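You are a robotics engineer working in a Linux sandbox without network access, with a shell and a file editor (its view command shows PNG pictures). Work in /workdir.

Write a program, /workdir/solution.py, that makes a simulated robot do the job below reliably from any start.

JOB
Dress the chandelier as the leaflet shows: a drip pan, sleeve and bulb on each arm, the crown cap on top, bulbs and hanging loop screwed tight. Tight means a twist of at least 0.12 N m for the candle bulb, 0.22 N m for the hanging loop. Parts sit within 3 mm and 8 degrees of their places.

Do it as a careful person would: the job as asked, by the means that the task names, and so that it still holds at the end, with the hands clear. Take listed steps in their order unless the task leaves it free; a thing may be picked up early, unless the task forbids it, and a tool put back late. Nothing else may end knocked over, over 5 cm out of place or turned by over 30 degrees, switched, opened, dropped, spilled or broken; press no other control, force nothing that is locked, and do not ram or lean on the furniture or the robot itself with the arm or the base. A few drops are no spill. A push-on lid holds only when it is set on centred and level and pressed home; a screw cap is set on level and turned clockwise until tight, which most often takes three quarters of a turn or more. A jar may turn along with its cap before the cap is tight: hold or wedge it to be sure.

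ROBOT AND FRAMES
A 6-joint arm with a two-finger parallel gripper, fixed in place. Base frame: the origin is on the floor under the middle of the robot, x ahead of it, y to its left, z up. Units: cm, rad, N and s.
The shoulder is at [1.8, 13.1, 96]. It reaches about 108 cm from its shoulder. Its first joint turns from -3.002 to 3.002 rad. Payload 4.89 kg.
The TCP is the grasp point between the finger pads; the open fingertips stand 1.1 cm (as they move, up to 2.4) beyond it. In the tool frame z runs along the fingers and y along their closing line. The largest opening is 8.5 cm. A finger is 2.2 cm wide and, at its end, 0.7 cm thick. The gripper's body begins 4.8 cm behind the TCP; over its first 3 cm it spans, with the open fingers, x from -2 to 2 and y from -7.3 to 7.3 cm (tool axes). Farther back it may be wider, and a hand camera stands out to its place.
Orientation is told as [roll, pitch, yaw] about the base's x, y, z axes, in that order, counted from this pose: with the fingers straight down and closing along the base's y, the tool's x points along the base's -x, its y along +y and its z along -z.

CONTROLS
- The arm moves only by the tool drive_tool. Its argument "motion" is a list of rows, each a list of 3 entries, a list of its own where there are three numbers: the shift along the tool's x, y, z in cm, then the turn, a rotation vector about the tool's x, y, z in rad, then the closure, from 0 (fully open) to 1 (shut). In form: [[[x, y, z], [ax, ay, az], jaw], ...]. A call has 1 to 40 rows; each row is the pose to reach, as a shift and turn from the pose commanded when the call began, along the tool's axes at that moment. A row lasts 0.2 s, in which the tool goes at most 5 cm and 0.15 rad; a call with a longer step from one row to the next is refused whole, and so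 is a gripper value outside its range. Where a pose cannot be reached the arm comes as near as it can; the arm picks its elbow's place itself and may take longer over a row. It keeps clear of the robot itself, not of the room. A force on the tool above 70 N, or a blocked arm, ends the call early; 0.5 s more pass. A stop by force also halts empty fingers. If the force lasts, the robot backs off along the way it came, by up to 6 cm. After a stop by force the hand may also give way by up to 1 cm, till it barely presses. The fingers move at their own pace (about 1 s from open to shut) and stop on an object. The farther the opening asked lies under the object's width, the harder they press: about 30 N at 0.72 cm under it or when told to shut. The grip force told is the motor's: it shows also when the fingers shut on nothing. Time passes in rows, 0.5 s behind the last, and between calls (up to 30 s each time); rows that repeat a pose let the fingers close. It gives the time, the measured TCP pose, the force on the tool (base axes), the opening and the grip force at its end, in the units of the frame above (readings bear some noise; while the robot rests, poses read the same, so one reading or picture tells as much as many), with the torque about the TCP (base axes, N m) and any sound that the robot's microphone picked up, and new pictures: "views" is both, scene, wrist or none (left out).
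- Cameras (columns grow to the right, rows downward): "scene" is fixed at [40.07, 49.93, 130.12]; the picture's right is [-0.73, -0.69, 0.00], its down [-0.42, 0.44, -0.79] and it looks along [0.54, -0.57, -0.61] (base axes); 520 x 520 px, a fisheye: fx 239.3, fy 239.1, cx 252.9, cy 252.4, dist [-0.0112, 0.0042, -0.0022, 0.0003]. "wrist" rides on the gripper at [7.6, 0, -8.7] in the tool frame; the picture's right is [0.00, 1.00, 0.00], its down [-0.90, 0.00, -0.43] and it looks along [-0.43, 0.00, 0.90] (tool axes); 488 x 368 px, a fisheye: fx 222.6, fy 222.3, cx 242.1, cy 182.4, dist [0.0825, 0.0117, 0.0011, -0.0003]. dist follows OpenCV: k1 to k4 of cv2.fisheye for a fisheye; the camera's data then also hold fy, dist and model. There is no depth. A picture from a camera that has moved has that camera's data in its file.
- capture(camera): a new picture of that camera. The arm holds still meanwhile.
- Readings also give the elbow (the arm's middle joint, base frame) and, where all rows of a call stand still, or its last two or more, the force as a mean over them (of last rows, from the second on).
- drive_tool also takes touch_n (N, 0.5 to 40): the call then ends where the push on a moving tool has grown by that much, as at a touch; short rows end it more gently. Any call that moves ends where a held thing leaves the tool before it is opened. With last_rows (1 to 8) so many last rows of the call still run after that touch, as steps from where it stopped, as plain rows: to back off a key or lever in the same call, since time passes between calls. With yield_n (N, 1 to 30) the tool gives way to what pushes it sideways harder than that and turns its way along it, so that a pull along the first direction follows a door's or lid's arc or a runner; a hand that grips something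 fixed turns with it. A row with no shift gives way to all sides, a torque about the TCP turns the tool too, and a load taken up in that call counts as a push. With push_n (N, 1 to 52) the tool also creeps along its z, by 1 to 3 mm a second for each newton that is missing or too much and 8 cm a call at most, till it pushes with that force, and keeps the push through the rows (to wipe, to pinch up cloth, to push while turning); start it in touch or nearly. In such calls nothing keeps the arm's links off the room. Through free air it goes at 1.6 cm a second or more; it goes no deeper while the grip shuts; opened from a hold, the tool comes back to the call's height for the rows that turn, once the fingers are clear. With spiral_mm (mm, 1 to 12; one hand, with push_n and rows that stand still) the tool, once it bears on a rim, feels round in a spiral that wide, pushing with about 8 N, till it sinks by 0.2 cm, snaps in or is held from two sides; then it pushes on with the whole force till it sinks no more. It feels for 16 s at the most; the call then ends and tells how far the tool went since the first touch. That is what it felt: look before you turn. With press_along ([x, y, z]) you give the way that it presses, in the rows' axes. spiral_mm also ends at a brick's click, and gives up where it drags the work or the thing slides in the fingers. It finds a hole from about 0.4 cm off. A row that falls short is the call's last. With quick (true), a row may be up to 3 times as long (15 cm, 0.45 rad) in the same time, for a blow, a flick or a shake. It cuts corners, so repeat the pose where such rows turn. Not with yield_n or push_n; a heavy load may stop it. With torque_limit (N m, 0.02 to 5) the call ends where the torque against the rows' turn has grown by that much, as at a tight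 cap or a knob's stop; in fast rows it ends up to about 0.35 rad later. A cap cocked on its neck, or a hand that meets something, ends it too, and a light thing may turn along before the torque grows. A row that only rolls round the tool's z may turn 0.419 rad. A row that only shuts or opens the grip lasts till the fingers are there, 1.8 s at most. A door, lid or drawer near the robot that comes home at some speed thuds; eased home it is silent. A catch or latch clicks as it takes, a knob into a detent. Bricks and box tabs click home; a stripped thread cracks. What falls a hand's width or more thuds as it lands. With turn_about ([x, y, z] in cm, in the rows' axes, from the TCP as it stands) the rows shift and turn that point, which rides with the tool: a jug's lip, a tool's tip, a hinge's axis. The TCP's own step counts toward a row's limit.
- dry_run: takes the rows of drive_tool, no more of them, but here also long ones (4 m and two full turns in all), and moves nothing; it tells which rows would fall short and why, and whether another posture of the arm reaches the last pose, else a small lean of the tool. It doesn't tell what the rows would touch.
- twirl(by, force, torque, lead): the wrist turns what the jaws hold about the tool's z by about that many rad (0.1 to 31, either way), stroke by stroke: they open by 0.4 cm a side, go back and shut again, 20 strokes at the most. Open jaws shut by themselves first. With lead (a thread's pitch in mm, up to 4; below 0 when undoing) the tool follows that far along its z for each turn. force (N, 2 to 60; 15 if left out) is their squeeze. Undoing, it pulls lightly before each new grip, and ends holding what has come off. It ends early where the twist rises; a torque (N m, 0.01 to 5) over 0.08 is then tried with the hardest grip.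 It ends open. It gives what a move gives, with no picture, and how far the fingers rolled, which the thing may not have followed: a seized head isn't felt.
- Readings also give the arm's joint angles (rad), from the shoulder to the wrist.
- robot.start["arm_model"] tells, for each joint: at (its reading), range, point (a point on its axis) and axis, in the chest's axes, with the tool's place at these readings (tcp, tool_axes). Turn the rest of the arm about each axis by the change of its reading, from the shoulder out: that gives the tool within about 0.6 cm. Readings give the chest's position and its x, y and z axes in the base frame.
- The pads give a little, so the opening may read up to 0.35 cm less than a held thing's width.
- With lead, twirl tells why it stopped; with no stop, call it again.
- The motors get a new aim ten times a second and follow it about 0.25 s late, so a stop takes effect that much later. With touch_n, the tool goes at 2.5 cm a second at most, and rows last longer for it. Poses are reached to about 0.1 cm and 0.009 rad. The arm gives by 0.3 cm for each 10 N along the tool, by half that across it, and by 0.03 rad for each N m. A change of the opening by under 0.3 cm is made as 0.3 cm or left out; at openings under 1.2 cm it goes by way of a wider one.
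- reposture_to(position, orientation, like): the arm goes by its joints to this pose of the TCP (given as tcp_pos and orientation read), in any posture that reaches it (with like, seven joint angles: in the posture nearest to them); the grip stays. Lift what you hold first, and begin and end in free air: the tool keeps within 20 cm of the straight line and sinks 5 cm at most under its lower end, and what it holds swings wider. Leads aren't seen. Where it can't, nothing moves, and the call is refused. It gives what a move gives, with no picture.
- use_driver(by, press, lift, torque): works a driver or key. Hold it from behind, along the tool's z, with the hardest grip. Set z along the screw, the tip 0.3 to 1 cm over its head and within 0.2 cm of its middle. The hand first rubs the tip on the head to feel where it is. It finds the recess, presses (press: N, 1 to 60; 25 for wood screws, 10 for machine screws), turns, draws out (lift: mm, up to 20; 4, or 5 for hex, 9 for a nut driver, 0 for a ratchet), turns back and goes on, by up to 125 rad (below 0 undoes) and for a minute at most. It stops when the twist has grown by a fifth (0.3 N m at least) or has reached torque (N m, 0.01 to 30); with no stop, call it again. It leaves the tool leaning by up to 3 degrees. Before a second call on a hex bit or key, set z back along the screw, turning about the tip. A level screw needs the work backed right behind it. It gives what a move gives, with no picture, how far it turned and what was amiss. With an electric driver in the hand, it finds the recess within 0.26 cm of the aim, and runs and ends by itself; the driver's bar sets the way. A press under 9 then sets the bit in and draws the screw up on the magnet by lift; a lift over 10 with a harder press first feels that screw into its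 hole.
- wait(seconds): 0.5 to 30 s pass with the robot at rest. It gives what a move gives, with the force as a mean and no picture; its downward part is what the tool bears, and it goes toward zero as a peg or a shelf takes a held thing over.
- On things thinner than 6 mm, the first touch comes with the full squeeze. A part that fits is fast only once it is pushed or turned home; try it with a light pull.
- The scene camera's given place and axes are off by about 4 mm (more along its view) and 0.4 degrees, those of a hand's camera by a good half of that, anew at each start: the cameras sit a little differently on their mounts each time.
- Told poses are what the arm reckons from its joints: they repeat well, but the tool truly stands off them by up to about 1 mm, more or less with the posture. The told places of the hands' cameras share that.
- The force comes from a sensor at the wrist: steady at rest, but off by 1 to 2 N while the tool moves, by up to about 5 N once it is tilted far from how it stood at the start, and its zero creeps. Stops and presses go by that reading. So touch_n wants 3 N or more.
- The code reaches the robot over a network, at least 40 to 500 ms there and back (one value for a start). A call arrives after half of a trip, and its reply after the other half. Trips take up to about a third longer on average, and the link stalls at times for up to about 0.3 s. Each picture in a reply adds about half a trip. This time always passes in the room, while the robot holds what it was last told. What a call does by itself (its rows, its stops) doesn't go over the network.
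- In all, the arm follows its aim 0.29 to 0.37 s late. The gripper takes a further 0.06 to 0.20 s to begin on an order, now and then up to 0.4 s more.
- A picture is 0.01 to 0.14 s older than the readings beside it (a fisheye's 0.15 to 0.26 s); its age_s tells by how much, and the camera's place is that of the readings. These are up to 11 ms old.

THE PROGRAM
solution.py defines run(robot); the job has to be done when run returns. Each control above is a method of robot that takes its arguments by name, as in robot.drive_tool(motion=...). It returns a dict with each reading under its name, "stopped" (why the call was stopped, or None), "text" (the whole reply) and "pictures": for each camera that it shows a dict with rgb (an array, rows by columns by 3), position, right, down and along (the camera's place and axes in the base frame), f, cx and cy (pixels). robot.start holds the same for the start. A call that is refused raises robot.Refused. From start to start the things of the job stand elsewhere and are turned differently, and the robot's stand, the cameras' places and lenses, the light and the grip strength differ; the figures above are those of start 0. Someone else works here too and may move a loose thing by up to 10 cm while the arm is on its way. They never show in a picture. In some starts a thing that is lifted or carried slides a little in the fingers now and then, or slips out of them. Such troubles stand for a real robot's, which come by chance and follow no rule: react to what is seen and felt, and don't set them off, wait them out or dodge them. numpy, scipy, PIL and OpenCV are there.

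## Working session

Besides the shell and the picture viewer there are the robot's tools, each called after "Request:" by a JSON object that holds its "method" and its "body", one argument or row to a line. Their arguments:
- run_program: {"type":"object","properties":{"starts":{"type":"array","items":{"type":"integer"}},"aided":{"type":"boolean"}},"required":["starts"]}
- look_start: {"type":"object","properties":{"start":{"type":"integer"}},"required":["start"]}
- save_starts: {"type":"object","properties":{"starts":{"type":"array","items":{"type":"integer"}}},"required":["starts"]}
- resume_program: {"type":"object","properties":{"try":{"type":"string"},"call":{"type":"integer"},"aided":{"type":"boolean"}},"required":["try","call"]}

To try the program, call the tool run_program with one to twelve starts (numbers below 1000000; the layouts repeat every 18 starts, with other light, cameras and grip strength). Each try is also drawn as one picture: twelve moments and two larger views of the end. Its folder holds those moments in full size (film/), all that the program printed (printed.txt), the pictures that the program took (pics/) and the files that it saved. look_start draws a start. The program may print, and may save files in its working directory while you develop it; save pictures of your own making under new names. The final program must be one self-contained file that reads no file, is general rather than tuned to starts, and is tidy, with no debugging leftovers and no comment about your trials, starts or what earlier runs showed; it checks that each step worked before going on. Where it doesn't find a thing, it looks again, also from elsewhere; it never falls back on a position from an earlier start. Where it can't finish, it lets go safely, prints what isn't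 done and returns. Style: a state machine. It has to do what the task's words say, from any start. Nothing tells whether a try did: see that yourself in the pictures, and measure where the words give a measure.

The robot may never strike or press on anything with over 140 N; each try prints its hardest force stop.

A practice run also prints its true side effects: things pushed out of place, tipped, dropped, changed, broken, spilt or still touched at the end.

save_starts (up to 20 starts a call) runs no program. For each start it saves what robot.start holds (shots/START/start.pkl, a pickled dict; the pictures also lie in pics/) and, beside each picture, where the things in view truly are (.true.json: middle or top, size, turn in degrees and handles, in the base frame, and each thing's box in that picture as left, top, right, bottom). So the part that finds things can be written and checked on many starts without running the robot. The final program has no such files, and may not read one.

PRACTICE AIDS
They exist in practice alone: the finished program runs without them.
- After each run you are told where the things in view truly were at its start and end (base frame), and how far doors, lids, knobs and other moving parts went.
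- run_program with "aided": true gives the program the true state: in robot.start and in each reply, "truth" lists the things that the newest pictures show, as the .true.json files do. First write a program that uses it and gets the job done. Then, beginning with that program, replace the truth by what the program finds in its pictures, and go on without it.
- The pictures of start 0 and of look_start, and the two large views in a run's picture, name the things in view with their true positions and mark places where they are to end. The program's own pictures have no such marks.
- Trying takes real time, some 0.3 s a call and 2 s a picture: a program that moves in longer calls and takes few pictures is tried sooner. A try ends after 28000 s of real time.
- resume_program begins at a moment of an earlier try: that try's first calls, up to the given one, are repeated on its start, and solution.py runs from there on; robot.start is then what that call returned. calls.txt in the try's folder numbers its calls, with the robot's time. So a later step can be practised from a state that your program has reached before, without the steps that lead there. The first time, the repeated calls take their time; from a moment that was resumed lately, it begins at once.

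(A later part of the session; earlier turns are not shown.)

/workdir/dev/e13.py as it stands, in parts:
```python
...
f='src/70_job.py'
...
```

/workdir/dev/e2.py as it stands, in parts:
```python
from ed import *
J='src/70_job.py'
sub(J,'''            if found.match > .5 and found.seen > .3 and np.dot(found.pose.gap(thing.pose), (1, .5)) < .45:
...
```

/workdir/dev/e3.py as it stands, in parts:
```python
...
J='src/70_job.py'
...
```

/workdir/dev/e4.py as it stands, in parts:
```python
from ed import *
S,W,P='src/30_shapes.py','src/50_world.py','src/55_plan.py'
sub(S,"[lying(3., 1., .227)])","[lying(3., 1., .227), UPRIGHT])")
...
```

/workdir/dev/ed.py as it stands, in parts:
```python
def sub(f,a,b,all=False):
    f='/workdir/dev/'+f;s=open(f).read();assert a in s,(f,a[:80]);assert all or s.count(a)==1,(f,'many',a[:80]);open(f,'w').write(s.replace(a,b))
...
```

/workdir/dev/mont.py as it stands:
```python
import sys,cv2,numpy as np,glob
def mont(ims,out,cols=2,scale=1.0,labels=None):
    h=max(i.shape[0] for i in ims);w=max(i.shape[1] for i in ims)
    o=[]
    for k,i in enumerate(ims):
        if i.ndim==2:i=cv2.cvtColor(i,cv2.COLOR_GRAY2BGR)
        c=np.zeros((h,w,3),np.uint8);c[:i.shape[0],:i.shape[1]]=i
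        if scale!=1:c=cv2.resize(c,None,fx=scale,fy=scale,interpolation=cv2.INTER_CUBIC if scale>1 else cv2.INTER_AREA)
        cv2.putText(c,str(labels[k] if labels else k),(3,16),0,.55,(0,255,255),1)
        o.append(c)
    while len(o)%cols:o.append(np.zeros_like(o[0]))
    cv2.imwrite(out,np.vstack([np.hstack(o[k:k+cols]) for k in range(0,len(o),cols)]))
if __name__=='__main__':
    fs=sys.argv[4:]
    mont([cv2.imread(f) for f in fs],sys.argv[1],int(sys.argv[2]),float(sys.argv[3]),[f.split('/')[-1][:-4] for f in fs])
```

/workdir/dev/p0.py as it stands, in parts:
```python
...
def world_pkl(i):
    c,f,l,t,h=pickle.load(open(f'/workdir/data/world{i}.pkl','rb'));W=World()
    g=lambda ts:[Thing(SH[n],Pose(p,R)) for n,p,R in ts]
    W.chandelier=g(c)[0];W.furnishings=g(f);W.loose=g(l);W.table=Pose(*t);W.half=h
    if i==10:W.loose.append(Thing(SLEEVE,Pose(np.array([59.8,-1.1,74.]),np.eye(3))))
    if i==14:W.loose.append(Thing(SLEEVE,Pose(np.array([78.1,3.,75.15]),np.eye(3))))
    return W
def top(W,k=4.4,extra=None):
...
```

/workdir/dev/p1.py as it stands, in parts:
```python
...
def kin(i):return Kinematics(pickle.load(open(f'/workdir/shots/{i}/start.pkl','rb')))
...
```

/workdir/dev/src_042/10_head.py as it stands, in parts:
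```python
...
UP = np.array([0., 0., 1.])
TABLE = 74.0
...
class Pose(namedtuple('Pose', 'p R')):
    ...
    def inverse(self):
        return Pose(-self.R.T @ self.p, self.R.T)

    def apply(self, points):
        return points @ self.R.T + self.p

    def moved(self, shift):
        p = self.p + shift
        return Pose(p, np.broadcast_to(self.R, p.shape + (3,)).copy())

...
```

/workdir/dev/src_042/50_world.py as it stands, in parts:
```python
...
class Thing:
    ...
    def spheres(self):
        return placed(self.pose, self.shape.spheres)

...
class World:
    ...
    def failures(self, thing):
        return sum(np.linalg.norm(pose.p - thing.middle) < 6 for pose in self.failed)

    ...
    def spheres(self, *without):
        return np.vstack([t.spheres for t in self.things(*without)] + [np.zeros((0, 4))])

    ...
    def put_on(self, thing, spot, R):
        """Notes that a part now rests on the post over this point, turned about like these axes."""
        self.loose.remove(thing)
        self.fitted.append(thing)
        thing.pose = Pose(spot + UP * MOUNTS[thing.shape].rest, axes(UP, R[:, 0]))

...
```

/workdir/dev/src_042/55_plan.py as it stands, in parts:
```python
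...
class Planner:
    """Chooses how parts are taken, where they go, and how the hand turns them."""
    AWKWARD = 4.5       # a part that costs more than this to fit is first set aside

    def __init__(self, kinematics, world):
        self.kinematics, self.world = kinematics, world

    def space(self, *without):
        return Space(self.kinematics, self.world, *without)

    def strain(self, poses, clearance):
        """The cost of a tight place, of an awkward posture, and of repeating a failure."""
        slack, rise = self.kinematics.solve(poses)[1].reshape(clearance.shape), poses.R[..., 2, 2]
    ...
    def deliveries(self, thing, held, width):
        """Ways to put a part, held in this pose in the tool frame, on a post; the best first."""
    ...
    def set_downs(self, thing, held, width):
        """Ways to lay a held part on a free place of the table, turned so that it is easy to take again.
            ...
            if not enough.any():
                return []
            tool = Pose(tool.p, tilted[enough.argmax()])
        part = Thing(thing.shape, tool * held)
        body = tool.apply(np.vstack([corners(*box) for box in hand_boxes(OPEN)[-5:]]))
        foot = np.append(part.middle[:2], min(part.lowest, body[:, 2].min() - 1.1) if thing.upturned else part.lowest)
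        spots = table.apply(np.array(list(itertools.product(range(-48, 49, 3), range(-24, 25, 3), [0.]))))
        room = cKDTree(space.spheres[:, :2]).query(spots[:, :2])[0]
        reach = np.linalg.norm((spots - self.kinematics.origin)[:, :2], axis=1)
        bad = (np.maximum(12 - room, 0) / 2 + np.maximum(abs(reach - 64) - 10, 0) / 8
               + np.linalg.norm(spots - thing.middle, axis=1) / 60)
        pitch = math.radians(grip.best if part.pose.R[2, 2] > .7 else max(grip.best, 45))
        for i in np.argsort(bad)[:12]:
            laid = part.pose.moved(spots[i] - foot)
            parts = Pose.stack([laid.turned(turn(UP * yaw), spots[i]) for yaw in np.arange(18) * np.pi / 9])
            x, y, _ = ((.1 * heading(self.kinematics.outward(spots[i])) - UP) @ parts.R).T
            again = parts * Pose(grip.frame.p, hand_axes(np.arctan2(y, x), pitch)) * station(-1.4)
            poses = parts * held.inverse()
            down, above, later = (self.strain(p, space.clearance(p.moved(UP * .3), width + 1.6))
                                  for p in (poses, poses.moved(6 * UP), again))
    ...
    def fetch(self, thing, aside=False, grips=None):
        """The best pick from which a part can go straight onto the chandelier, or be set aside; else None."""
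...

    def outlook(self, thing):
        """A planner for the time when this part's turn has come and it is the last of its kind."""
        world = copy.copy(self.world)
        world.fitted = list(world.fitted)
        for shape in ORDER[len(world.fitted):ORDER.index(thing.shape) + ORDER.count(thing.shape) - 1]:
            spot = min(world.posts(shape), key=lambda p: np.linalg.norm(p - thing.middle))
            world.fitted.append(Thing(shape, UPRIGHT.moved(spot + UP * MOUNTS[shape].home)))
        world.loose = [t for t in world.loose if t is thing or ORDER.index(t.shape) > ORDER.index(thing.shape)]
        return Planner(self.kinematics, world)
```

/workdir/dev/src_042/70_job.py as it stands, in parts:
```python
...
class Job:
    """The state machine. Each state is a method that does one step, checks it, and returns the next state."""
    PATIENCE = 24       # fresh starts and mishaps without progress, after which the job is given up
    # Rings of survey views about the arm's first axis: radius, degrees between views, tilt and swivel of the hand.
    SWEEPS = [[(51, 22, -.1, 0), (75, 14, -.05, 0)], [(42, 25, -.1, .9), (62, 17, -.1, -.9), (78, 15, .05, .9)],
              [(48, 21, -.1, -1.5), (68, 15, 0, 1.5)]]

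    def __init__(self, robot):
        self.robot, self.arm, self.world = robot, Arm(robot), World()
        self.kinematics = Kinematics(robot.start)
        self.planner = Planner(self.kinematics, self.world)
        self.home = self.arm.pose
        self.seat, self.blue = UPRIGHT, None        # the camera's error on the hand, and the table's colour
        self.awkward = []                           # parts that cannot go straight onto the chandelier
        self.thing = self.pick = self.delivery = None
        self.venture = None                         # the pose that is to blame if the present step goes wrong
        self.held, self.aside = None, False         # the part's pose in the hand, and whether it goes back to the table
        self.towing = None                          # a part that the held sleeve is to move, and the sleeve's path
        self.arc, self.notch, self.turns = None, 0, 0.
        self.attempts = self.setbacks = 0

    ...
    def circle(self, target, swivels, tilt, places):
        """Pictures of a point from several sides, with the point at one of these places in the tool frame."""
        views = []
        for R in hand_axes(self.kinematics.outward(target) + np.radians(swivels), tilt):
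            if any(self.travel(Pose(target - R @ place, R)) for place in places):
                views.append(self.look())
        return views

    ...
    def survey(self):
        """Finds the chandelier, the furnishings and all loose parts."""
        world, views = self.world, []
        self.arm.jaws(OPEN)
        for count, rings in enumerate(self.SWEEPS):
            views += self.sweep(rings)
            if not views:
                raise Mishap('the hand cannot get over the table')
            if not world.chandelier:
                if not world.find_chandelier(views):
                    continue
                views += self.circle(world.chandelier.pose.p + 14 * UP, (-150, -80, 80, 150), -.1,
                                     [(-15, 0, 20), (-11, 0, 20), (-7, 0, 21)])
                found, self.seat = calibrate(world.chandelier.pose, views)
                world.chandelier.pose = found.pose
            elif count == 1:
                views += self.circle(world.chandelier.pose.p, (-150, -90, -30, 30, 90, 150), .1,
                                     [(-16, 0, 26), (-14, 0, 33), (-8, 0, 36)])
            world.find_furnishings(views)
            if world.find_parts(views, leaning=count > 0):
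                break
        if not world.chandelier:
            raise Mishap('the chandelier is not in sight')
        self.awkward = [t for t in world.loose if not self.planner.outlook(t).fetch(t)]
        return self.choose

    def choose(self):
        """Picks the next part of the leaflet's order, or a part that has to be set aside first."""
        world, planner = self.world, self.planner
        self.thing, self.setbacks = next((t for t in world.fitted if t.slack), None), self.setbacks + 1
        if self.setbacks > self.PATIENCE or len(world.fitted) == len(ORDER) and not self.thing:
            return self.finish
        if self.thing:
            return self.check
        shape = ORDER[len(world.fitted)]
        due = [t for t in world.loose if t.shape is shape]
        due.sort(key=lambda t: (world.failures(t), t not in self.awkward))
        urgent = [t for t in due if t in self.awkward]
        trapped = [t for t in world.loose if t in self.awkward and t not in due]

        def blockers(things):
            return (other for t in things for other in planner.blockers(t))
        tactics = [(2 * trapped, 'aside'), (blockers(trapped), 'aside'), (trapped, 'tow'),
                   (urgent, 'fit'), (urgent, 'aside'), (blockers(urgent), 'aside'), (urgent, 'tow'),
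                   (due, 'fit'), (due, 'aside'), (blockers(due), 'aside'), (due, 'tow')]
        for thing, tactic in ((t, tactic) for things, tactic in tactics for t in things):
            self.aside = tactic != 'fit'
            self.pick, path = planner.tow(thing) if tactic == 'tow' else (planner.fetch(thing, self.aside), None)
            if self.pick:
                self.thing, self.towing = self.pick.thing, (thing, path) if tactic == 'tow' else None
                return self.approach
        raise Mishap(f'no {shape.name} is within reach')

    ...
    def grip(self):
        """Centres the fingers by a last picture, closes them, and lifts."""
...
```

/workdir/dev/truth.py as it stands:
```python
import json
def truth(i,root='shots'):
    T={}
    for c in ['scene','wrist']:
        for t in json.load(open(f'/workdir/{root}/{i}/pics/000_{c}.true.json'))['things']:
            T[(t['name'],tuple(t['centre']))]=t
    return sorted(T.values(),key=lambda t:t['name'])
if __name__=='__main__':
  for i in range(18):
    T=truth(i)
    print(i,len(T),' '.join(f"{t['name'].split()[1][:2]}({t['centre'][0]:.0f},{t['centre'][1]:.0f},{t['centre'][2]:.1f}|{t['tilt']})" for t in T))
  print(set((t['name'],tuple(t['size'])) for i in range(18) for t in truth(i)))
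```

View /tmp/a.png

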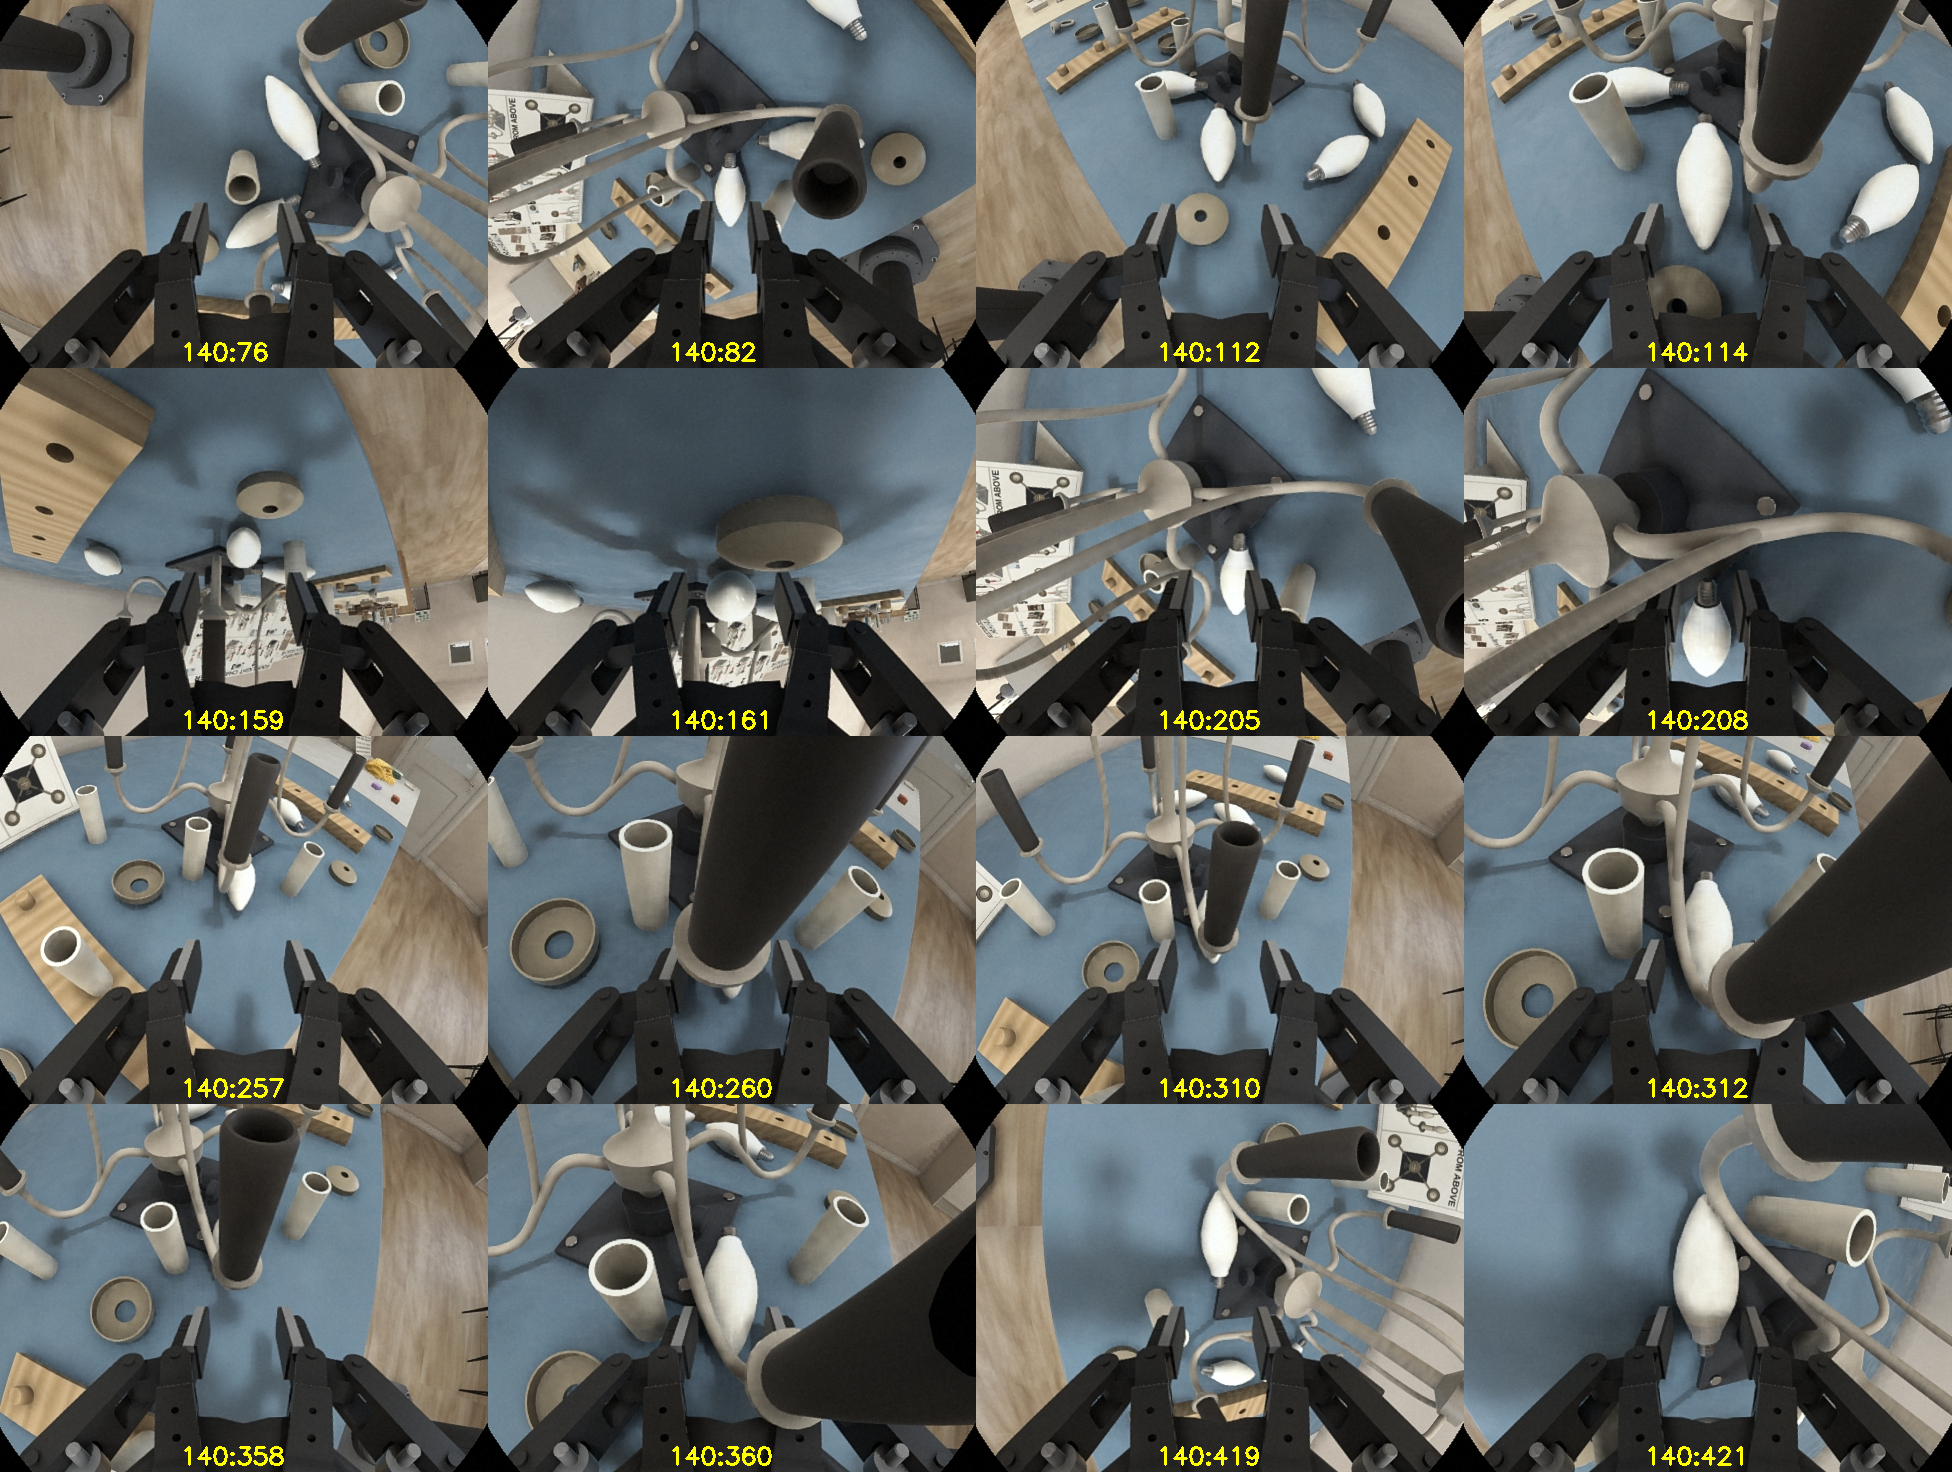

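```bash
cd /workdir/dev; cat p0.py; cat p4.py; cat par.sh; cat lib.py | head -60; ls ../runs/038_start122/pick*
```

```text
from lib import *
SH={s.name:s for s in (PAN,SLEEVE,BULB,CAP,LOOP,CHANDELIER,BLOCK,BOARD,LEAFLET)}
def world_pkl(i):
    c,f,l,t,h=pickle.load(open(f'/workdir/data/world{i}.pkl','rb'));W=World()
    g=lambda ts:[Thing(SH[n],Pose(p,R)) for n,p,R in ts]
    W.chandelier=g(c)[0];W.furnishings=g(f);W.loose=g(l);W.table=Pose(*t);W.half=h
    if i==10:W.loose.append(Thing(SLEEVE,Pose(np.array([59.8,-1.1,74.]),np.eye(3))))
    if i==14:W.loose.append(Thing(SLEEVE,Pose(np.array([78.1,3.,75.15]),np.eye(3))))
    return W
def top(W,k=4.4,extra=None):
    im=np.full((int(80*k),int(128*k),3),255,np.uint8);T=W.table.inverse()
    f=lambda p:(int((p[0]+64)*k*16),int((40-p[1])*k*16))
    cv2.rectangle(im,f((-60,-35)),f((60,35)),(220,190,160),-1,8,4)
    col={PAN:(40,90,140),SLEEVE:(0,160,0),BULB:(255,255,255),CAP:(0,0,255),LOOP:(255,0,255),CHANDELIER:(0,0,0),BLOCK:(100,170,210),BOARD:(130,200,240),LEAFLET:(180,180,180)}
    for t in W.furnishings+W.loose+W.fitted+[W.chandelier]:
        for s in placed(T,t.spheres):cv2.circle(im,f(s),int(s[3]*k*16),col[t.shape],-1,cv2.LINE_AA,4)
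    for r in (60,80,90):cv2.circle(im,f(T.apply(np.array([6,0,74.]))),int(r*k*16),(0,200,255),1,cv2.LINE_AA,4)
    return im
if __name__=='__main__':
    mont([top(world_pkl(i)) for i in range(18)],'m.png',3,1)
from p1 import *
for i in eval(sys.argv[1]):
    W=world_pkl(i);P=Planner(kin(i),W);t0=time.time();o=f'{i}:'
    for t in sorted(W.loose,key=lambda t:ORDER.index(t.shape)):
        O=P.outlook(t);p=O.fetch(t);n=t.shape.name.split()[1][0]
        if p:o+=f" {n}{p.pitch:.0f}/{p.cost:.1f}";continue
        f=lambda p:f"{p.grip.frame.p[2]},{p.pitch:.0f}/{p.cost:.1f}" if p else 'NONE'
        o+=f" [{n}{t.middle[:2].round()} now {f(P.fetch(t,True))} later {f(O.fetch(t,True))}]"
    print(o,f'{time.time()-t0:.0f}s',flush=True)
#!/bin/bash
export OMP_NUM_THREADS=1 OPENBLAS_NUM_THREADS=1
timeout 560 python3 $1 "${2:-range(0,18,2)}" > o1.txt 2>&1 & timeout 560 python3 $1 "${3:-range(1,18,2)}" > o2.txt 2>&1; wait; cat o1.txt o2.txt
import glob,pickle,sys,time
sys.path.insert(0,'/workdir/dev')
for f in sorted(glob.glob('/workdir/dev/src/*.py')):exec(compile(open(f).read(),f,'exec'))
from truth import truth
from mont import mont
np.set_printoptions(precision=3,suppress=True,linewidth=220)
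def load(path,skip=0):
    S=pickle.load(open(path,'rb'))[skip:];V=[];blue=None
    for s in S:
        v=View(s,blue,Pose(s['tcp'],s['R']) if 'scene' not in str(s['tag']) else None,s.get('w',8.5));v.raw=s['rgb'];v.tag=s['tag'];V.append(v)
        if v.tool is not None:blue=v.blue
    return V
def survey(i):return load(f'/workdir/data/survey{i}.pkl',2)
def draw(v,items=(),spheres=None,k=2,mask=None):
    im=cv2.resize(v.raw[:,:,::-1],None,fx=k,fy=k,interpolation=cv2.INTER_CUBIC)
    if mask is not None:im[cv2.resize(mask,None,fx=k,fy=k,interpolation=cv2.INTER_NEAREST)==0,2]=110
    for shape,pose,col in items:
        p=v.outline(shape,pose)[0]
        for u in np.rint((v.pixels(p)+.5)*k-.5).astype(int):
            if 0<=u[0]<im.shape[1] and 0<=u[1]<im.shape[0]:im[u[1],u[0]]=col
    if spheres is not None:
        for s in spheres:
            u=(v.pixels(s[:3])+.5)*k-.5;cv2.circle(im,(int(u[0]*16),int(u[1]*16)),int(16*k*s[3]*v.focal[0]/np.linalg.norm(s[:3]-v.camera.p)),(0,255,0),1,cv2.LINE_AA,4)
    return im

KIND={'pan':PAN,'sleeve':SLEEVE,'cap':CAP,'bulb':BULB,'loop':LOOP}
def rect(v,o,u,w,ur,wr,res=.03,grid=1):
    a,b=np.meshgrid(np.arange(*ur,res),np.arange(wr[1],wr[0],-res))
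    im=cv2.remap(v.raw[:,:,::-1].copy(),v.pixels(o+a[...,None]*u+b[...,None]*w).astype(np.float32),None,cv2.INTER_CUBIC)
    f=lambda x,y:(int(round((x-ur[0])/res)),int(round((wr[1]-y)/res)))
    for x in np.arange(math.ceil(ur[0]),ur[1],grid):
        for y in np.arange(math.ceil(wr[0]),wr[1],grid):cv2.circle(im,f(x,y),1,(0,0,255) if x%5==0 or y%5==0 else (0,255,255),-1)
    return im,f
MID={'drip pan':.8,'candle sleeve':3.55,'candle bulb':4.85,'crown cap':.75,'hanging loop':3.}

def world_of(i):
    V=survey(i);W=World();assert W.find_chandelier(V)
    f,seat=calibrate(W.chandelier.pose,V);W.chandelier.pose=f.pose;W.find_furnishings(V)
    return V,W,not W.find_parts(V,False)
../runs/038_start122/pick18.pkl
../runs/038_start122/pick35.pkl
../runs/038_start122/pick56.pkl
../runs/038_start122/pick75.pkl
```

```bash
cd /workdir/dev; cat p1.py | head -20; cat > s1.py <<'E'
from p1 import *
def spotmap(W,K,f,k=4.4):
    im=top(W,k);T=W.table
    spots=T.apply(np.array(list(itertools.product(range(-48,49,3),range(-24,25,3),[0.]))))
    bad=f(W,K,spots)
    for r,i in enumerate(np.argsort(bad)[:12]):
        p=T.inverse().apply(spots[i]);u=(int((p[0]+64)*k),int((40-p[1])*k))
        cv2.circle(im,u,4,(0,0,255) if r<4 else (0,140,255),-1)
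    cv2.putText(im,'%.1f %.1f'%(np.sort(bad)[0],np.sort(bad)[11]),(10,20),0,.6,(0,0,0),2)
    return im
def old(W,K,spots):
    room=cKDTree(W.spheres()[:,:2]).query(spots[:,:2])[0]
    reach=np.linalg.norm((spots-K.origin)[:,:2],axis=1)
    return np.maximum(12-room,0)/2+np.maximum(abs(reach-64)-10,0)/8+np.linalg.norm(spots-W.chandelier.pose.p,axis=1)/60
if __name__=='__main__':
    mont([spotmap(world_pkl(i),kin(i),old) for i in range(18)],'/tmp/m.png',3,1)
E
python3 s1.py
```

```text
from p0 import *
def kin(i):return Kinematics(pickle.load(open(f'/workdir/shots/{i}/start.pkl','rb')))
def sim(i):
    W=world_pkl(i);P=Planner(kin(i),W);t0=time.time();o=f'{i}:'
    for shape in ORDER:
        c=[t for t in W.loose if t.shape is shape]
        ps=[p for p in (P.fetch(t) for t in c) if p] or [p for p in (P.fetch(t,True) for t in c) if p]
        if not ps:
            t=c[0];o+=f" [{shape.name.split()[1]} NONE picks={len(P.picks(t,fine=True))} at {t.middle.round(0)}]";spot=W.posts(shape)[0]
        else:
            p=min(ps,key=lambda p:p.cost);t=p.thing;d=P.deliveries(t,p.pose.inverse()*p.part,p.grip.width,W.posts(shape))[0];spot=d.spot
            e,l=P.leave(p);r=P.space(t).route(l[-1],d.look,p.grip.width,placed(p.pose.inverse(),t.spheres))
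            o+=f" {shape.name.split()[1][0]}{p.pitch:.0f}/{p.cost:.1f}"+('' if r else 'NOROUTE')
        W.loose.remove(t);t.pose=Pose(spot+UP*MOUNTS[shape].home,np.eye(3));W.fitted.append(t)
    print(o,f'{time.time()-t0:.0f}s',flush=True)
if __name__=='__main__':
    for i in eval(sys.argv[1]):sim(i)
```

View /tmp/m.png

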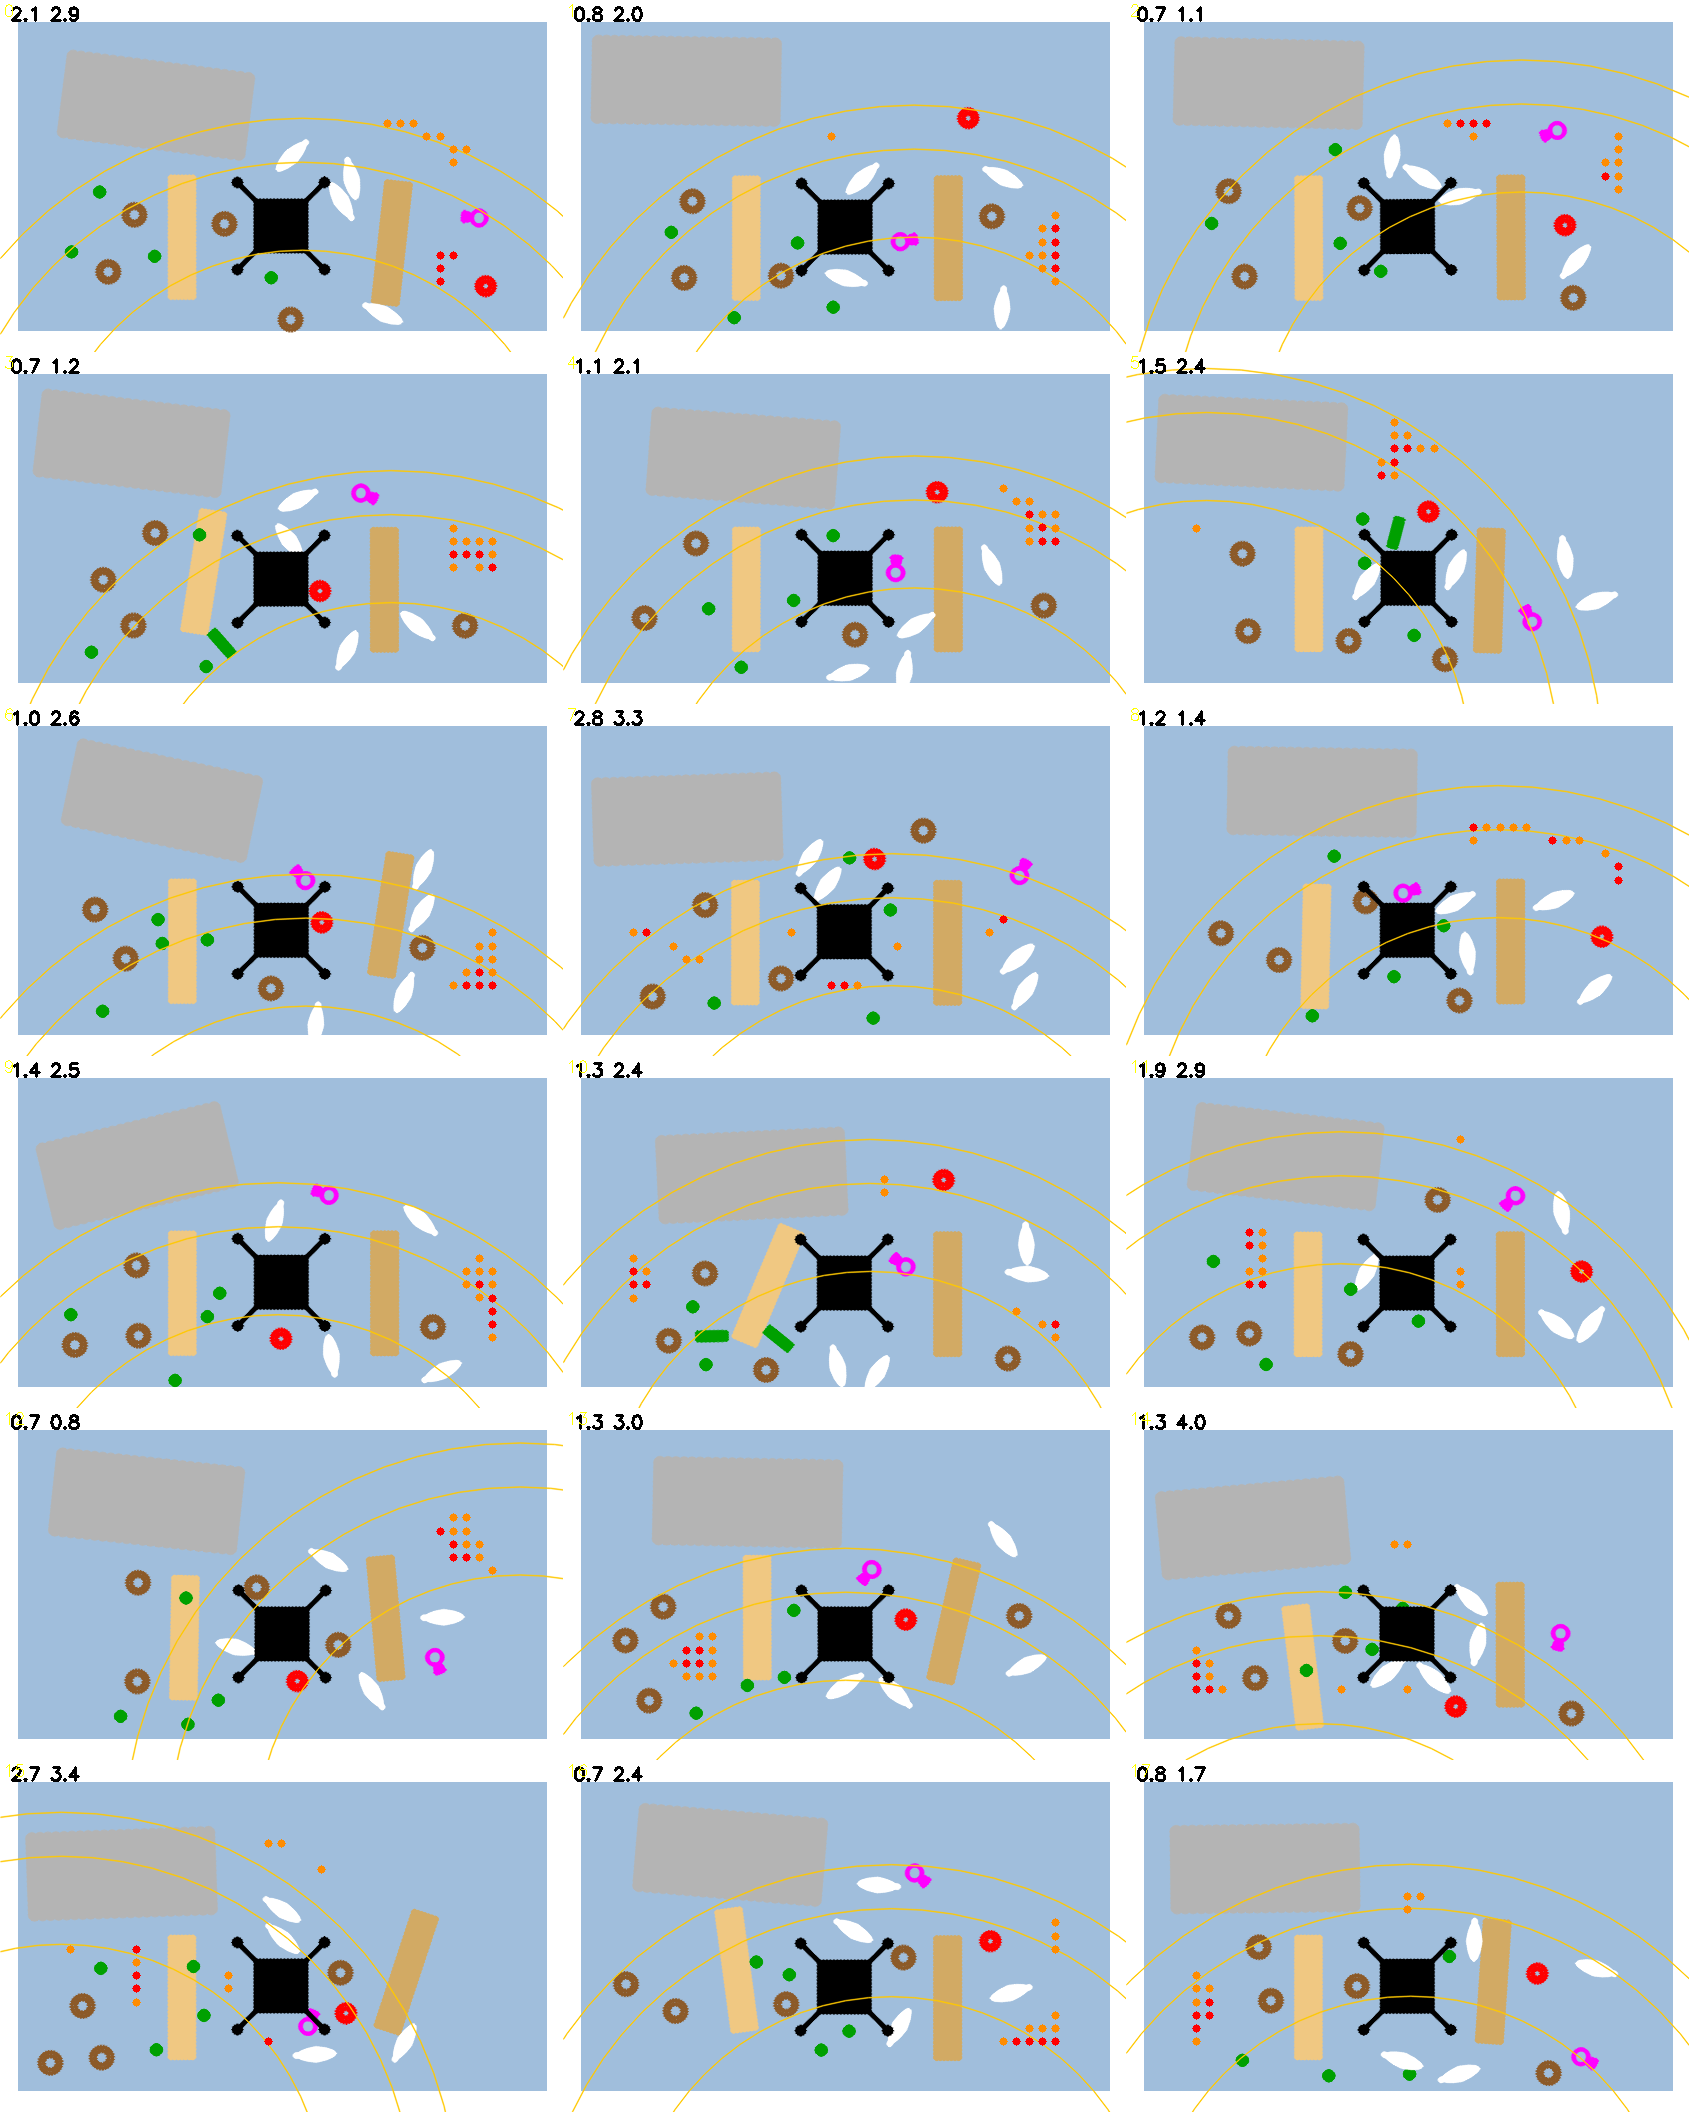

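```bash
cd /workdir/dev; ./par.sh p4.py | sort -n | cut -c1-420
```

```text
0: p10/1.2 p0/0.6 p0/0.6 p0/0.6 s10/0.2 s10/0.2 s10/0.2 s10/0.2 [b[ 52. -18.] now 0.3,97/4.0 later 0.3,95/4.1] [b[77. -9.] now 0.3,90/1.2 later 3.2,120/1.6] [b[88.  2.] now 5.15,100/0.9 later 0.3,100/2.0] b40/0.4 c0/0.8 l80/1.7 10s
1: p0/0.6 p0/0.6 p0/0.6 p30/2.0 s40/0.3 s10/0.2 s10/0.2 s10/0.2 b60/0.7 [b[ 53. -25.] now 0.3,80/1.7 later 5.15,90/1.0] [b[ 66. -44.] now 5.15,90/2.8 later 0.3,134/2.7] b70/1.4 c0/0.8 [l[ 49. -40.] now 0.7,90/0.5 later 0.7,110/0.7] 11s
2: p0/1.3 [p[ 72. -14.] now 1.3,-48/4.5 later 1.3,-48/4.5] p0/0.6 p0/0.6 s10/0.2 s10/0.2 s50/1.2 s10/0.2 b50/0.4 [b[ 67. -29.] now 5.15,120/1.2 later 5.15,109/2.5] [b[ 57. -32.] now 0.3,100/1.3 later 3.2,120/2.7] b50/0.4 c0/0.8 l80/1.8 16s
3: p0/0.6 p0/0.6 p-10/1.2 p10/1.2 s10/0.2 s50/1.0 s10/0.2 s10/0.2 b89/3.3 b80/2.8 [b[55. 10.] now 5.15,100/0.9 later 5.15,110/1.0] b60/1.3 c28/3.3 l90/2.1 7s
4: p0/0.6 p0/0.6 p0/0.6 p0/0.8 s10/0.2 s10/0.2 s40/0.3 s10/0.2 b50/0.4 b50/0.4 b84/3.8 [b[ 42. -37.] now 5.15,100/1.2 later 5.15,120/1.5] c0/0.8 [l[ 55. -42.] now 3.9,0/1.7 later 3.9,18/4.9] 10s
5: p-20/2.2 p0/0.6 p20/1.9 p0/0.6 s50/1.1 s10/0.2 s40/0.3 s20/0.3 b79/3.9 b50/0.4 b-50/1.6 [b[61.  4.] now 0.3,80/1.6 later 5.15,100/2.6] [c[82.  5.] now 0.9,40/2.5 later 0.9,40/2.5] l80/1.8 11s
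6: p0/0.6 p0/0.6 p10/1.2 p0/0.6 s10/0.2 s10/0.2 s10/0.2 s10/0.2 b77/2.6 b50/1.2 [b[ 52. -83.] now 7.2,123/5.1 later 7.2,117/4.9] b50/1.0 c25/3.1 [l[ 69. -63.] now 0.7,100/7.7 later NONE] 37s
7: p0/0.6 p0/0.6 p-30/2.0 p10/1.2 s10/0.2 s10/0.2 s40/0.3 s10/0.2 b50/0.4 b50/0.4 b71/3.2 [b[ 82. -50.] now 5.15,-87/2.3 later NONE] [c[ 72. -60.] now 0.7,0/2.0 later 0.9,47/8.2] l-80/3.5 20s
8: p0/0.6 p-10/1.8 p0/0.6 [p[ 72. -24.] now 1.3,41/4.0 later 1.3,-48/4.4] s10/0.2 s10/0.2 s20/0.5 s10/0.2 b70/1.0 b50/0.4 b60/0.7 [b[ 58. -38.] now 0.3,100/2.1 later 3.2,130/2.5] c0/0.8 [l[ 67. -32.] now 3.9,-24/5.2 later 3.9,-19/5.3] 41s
9: p0/0.6 p0/0.6 p0/0.6 p0/0.6 s10/0.2 s10/0.2 s10/0.2 s10/0.2 [b[50. 27.] now 5.15,100/0.9 later 5.15,110/1.0] [b[63. 58.] now 5.15,100/1.6 later 5.15,-117/4.2] b50/0.4 b70/1.0 c0/0.8 l68/2.4 9s
10: p0/0.6 p0/0.6 p0/0.6 p0/0.6 s10/0.2 s40/0.8 s50/0.9 s10/0.2 b60/0.7 b70/3.3 b50/0.4 b-90/3.7 c0/0.8 l60/2.4 3s
11: p0/0.6 p0/0.6 p0/0.6 p-10/1.8 s10/0.2 s10/0.2 s30/0.9 s10/0.3 b50/0.4 b80/1.9 b50/0.4 b59/2.4 c0/0.8 l90/2.5 8s
12: p-10/1.2 p40/2.3 p10/1.2 [p[ 93. -58.] now NONE later NONE] s10/0.2 s10/0.2 s10/0.2 s10/0.5 b60/0.7 [b[ 70. -44.] now 5.15,75/2.3 later 5.15,75/4.2] [b[ 50. -63.] now 5.15,110/1.0 later 5.15,120/1.2] [b[ 40. -34.] now 0.3,90/1.2 later 0.3,90/1.2] c-4/2.6 l80/1.7 19s
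13: p0/0.6 p0/0.6 p0/0.6 p0/0.6 s10/0.2 s40/0.3 s40/0.3 s10/0.4 b60/0.7 b80/1.7 [b[ 63. -11.] now 0.3,90/1.2 later 5.15,130/1.3] b40/0.4 c-15/2.1 [l[91. -5.] now 3.9,-10/2.6 later 3.9,-5/4.8] 15s
14: p-20/1.6 p-10/1.2 p0/0.6 p-20/1.6 s40/0.3 [s[ 92. -19.] now 6.0,-2/7.2 later 6.0,-3/6.8] s40/0.3 s40/0.4 [b[ 76. -26.] now 7.2,39/4.5 later 0.3,70/4.9] b79/3.7 [b[ 78. -16.] now 0.3,60/5.7 later 0.3,60/5.7] b50/1.6 c-10/1.7 [l[ 86. -55.] now 0.7,120/0.9 later 0.7,120/0.9] 49s
15: p-20/1.9 p0/0.6 p-10/1.6 p10/1.2 s10/0.2 s10/0.2 s10/0.2 s10/0.2 [b[ 67. -50.] now 0.3,113/4.1 later 0.3,76/3.1] b34/3.1 b72/3.0 [b[ 44. -78.] now 3.2,90/1.2 later 3.2,90/1.2] c-20/2.5 [l[ 48. -56.] now 0.3,144/7.4 later 0.3,135/8.2] 101s
16: p0/0.6 p0/0.6 p30/2.0 p-30/2.1 s10/0.2 s10/0.2 s40/0.3 s10/0.2 b50/0.4 b40/2.4 b80/2.4 [b[ 65. -47.] now 5.15,110/1.0 later 5.15,99/2.8] c0/0.8 l90/2.1 8s
17: p0/0.6 p0/0.6 p0/1.1 p0/0.6 s10/0.2 s10/0.2 s-60/1.7 s10/0.3 b50/0.4 b50/0.4 b70/1.0 [b[ 47. -62.] now 0.3,91/5.5 later 0.3,89/5.7] c0/0.8 l80/1.7 30s
```

```bash
cd /workdir/dev; cat ed.py; python3 - <<'E'
from ed import *
sub('55_plan.py','''        reach = np.linalg.norm((spots - self.kinematics.origin)[:, :2], axis=1)
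        bad = (np.maximum(12 - room, 0) / 2 + np.maximum(abs(reach - 64) - 10, 0) / 8
               + np.linalg.norm(spots - thing.middle, axis=1) / 60)
''','''        reach, inside, carried = (np.linalg.norm((spots - point)[:, :2], axis=1)
                                  for point in (self.kinematics.origin, self.world.chandelier.pose.p, thing.middle))
        bad = (np.maximum(12 - room, 0) / 2 + np.maximum(abs(reach - 64) - 10, 0) / 8 + np.maximum(24 - inside, 0) / 3
               + carried / 100)
''')
sub('55_plan.py','''    def outlook(self, thing):
        """A planner for the time when this part's turn has come and it is the last of its kind."""
''','''    def cornered(self, thing):
        """Whether a part will be hard to take once its turn has come and it is the last of its kind."""
''')
sub('55_plan.py','''        return Planner(self.kinematics, world)
''','''        later = Planner(self.kinematics, world)
        if later.fetch(thing):
            return False
        pick = later.fetch(thing, aside=True)
        return not pick or pick.cost > self.EASY
''')
sub('55_plan.py','''    AWKWARD = 4.5       # a part that costs more than this to fit is first set aside
''','''    AWKWARD = 4.5       # a part that costs more than this to fit is first set aside
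    EASY = 1.5          # and if that will cost no more than this, it can wait for its turn
''')
sub('70_job.py','''if not self.planner.outlook(t).fetch(t)]''','''if self.planner.cornered(t)]''')
sub('70_job.py','''# parts that cannot go straight onto the chandelier''','''# parts that are best taken before the chandelier fills''')
sub('70_job.py','''        due = [t for t in world.loose if t.shape is shape]
        due.sort(key=lambda t: (world.failures(t), t not in self.awkward))
        urgent = [t for t in due if t in self.awkward]
        trapped = [t for t in world.loose if t in self.awkward and t not in due]
''','''        loose = sorted(world.loose, key=lambda t: (world.failures(t), t not in self.awkward))
        due = [t for t in loose if t.shape is shape]
        urgent = [t for t in due if t in self.awkward]
        trapped = [t for t in loose if t in self.awkward and t not in due]
''')
sub('70_job.py','PATIENCE = 24 ','PATIENCE = 48 ')
E
cat > s2.py <<'E'
from p1 import *
def dry(i,seed=0,W=None):
    W=W or world_pkl(i);W.chance=np.random.default_rng(seed);K=kin(i);J=Job.__new__(Job);J.world,J.kinematics,J.planner=W,K,Planner(K,W);J.setbacks=0
    t0=time.time();J.awkward=[t for t in W.loose if J.planner.cornered(t)];o=f'{i}.{seed}:';T=W.table.inverse();lay=[]
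    while True:
        try:r=J.choose()
        except Mishap as e:o+=f' !!{e}';break
        if r==J.finish:break
        p,t=J.pick,J.thing;held=p.pose.inverse()*p.part;n=t.shape.name.split()[1][0];t.pose=p.part
        if J.towing:far,pts=J.towing;far.pose=far.pose.moved(pts[-2]-pts[0]);o+=' TOW'
        if J.aside:
            d=J.planner.set_downs(t,held,p.grip.width)[0];a=T.apply(t.middle)[:2].round();t.pose=d.release*held;t.pose=t.pose.moved(UP*(TABLE-t.lowest))
            c=J.planner.cornered(t)
            o+=f" [{n}{a} {p.cost:.1f} >{T.apply(t.middle)[:2].round()} {d.cost:.1f}{' CORN' if c else ''}]";J.awkward=[x for x in J.awkward if x is not t]
            if J.towing:J.awkward=[t for t in W.loose if J.planner.cornered(t)]
        else:
            d=J.planner.deliveries(t,held,p.grip.width)[0];W.put_on(t,d.spot,np.eye(3));t.slack=False;J.setbacks=0;o+=f" {n}{p.cost:.1f}"
    print(o,f'fitted {len(W.fitted)} {time.time()-t0:.0f}s',flush=True)
if __name__=='__main__':
    for i in eval(sys.argv[1]):dry(*i) if isinstance(i,tuple) else dry(i)
E
./par.sh s2.py | sort -n
```

```text
def sub(f,a,b,all=False):
    f='/workdir/dev/'+f;s=open(f).read();assert a in s,(f,a[:80]);assert all or s.count(a)==1,(f,'many',a[:80]);open(f,'w').write(s.replace(a,b))
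def between(f,a,b,new):
    f='/workdir/dev/'+f;s=open(f).read();i=s.index(a);j=s.index(b,i+1) if b else len(s);open(f,'w').write(s[:i]+new+s[j:])
                                                                   ~~~^^^
                                                                   ~~~^^^
                                                    ^^^^^^^^^^^^^^^^^^
                                                    ^^^^^^^^^^^^^^^^^^
    for i in eval(sys.argv[1]):dry(*i) if isinstance(i,tuple) else dry(i)
    for i in eval(sys.argv[1]):dry(*i) if isinstance(i,tuple) else dry(i)
    t0=time.time();J.awkward=[t for t in W.loose if J.planner.cornered(t)];o=f'{i}.{seed}:';T=W.table.inverse();lay=[]
    t0=time.time();J.awkward=[t for t in W.loose if J.planner.cornered(t)];o=f'{i}.{seed}:';T=W.table.inverse();lay=[]
  File "/workdir/dev/s2.py", line 20, in <module>
  File "/workdir/dev/s2.py", line 20, in <module>
  File "/workdir/dev/s2.py", line 4, in dry
  File "/workdir/dev/s2.py", line 4, in dry
AttributeError: 'Planner' object has no attribute 'cornered'
AttributeError: 'Planner' object has no attribute 'cornered'
Traceback (most recent call last):
Traceback (most recent call last):Traceback (most recent call last):
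  File "<stdin>", line 2, in <module>
  File "/workdir/dev/ed.py", line 2, in sub
    f='/workdir/dev/'+f;s=open(f).read();assert a in s,(f,a[:80]);assert all or s.count(a)==1,(f,'many',a[:80]);open(f,'w').write(s.replace(a,b))
                          ~~~~^^^
FileNotFoundError: [Errno 2] No such file or directory: '/workdir/dev/55_plan.py'
```

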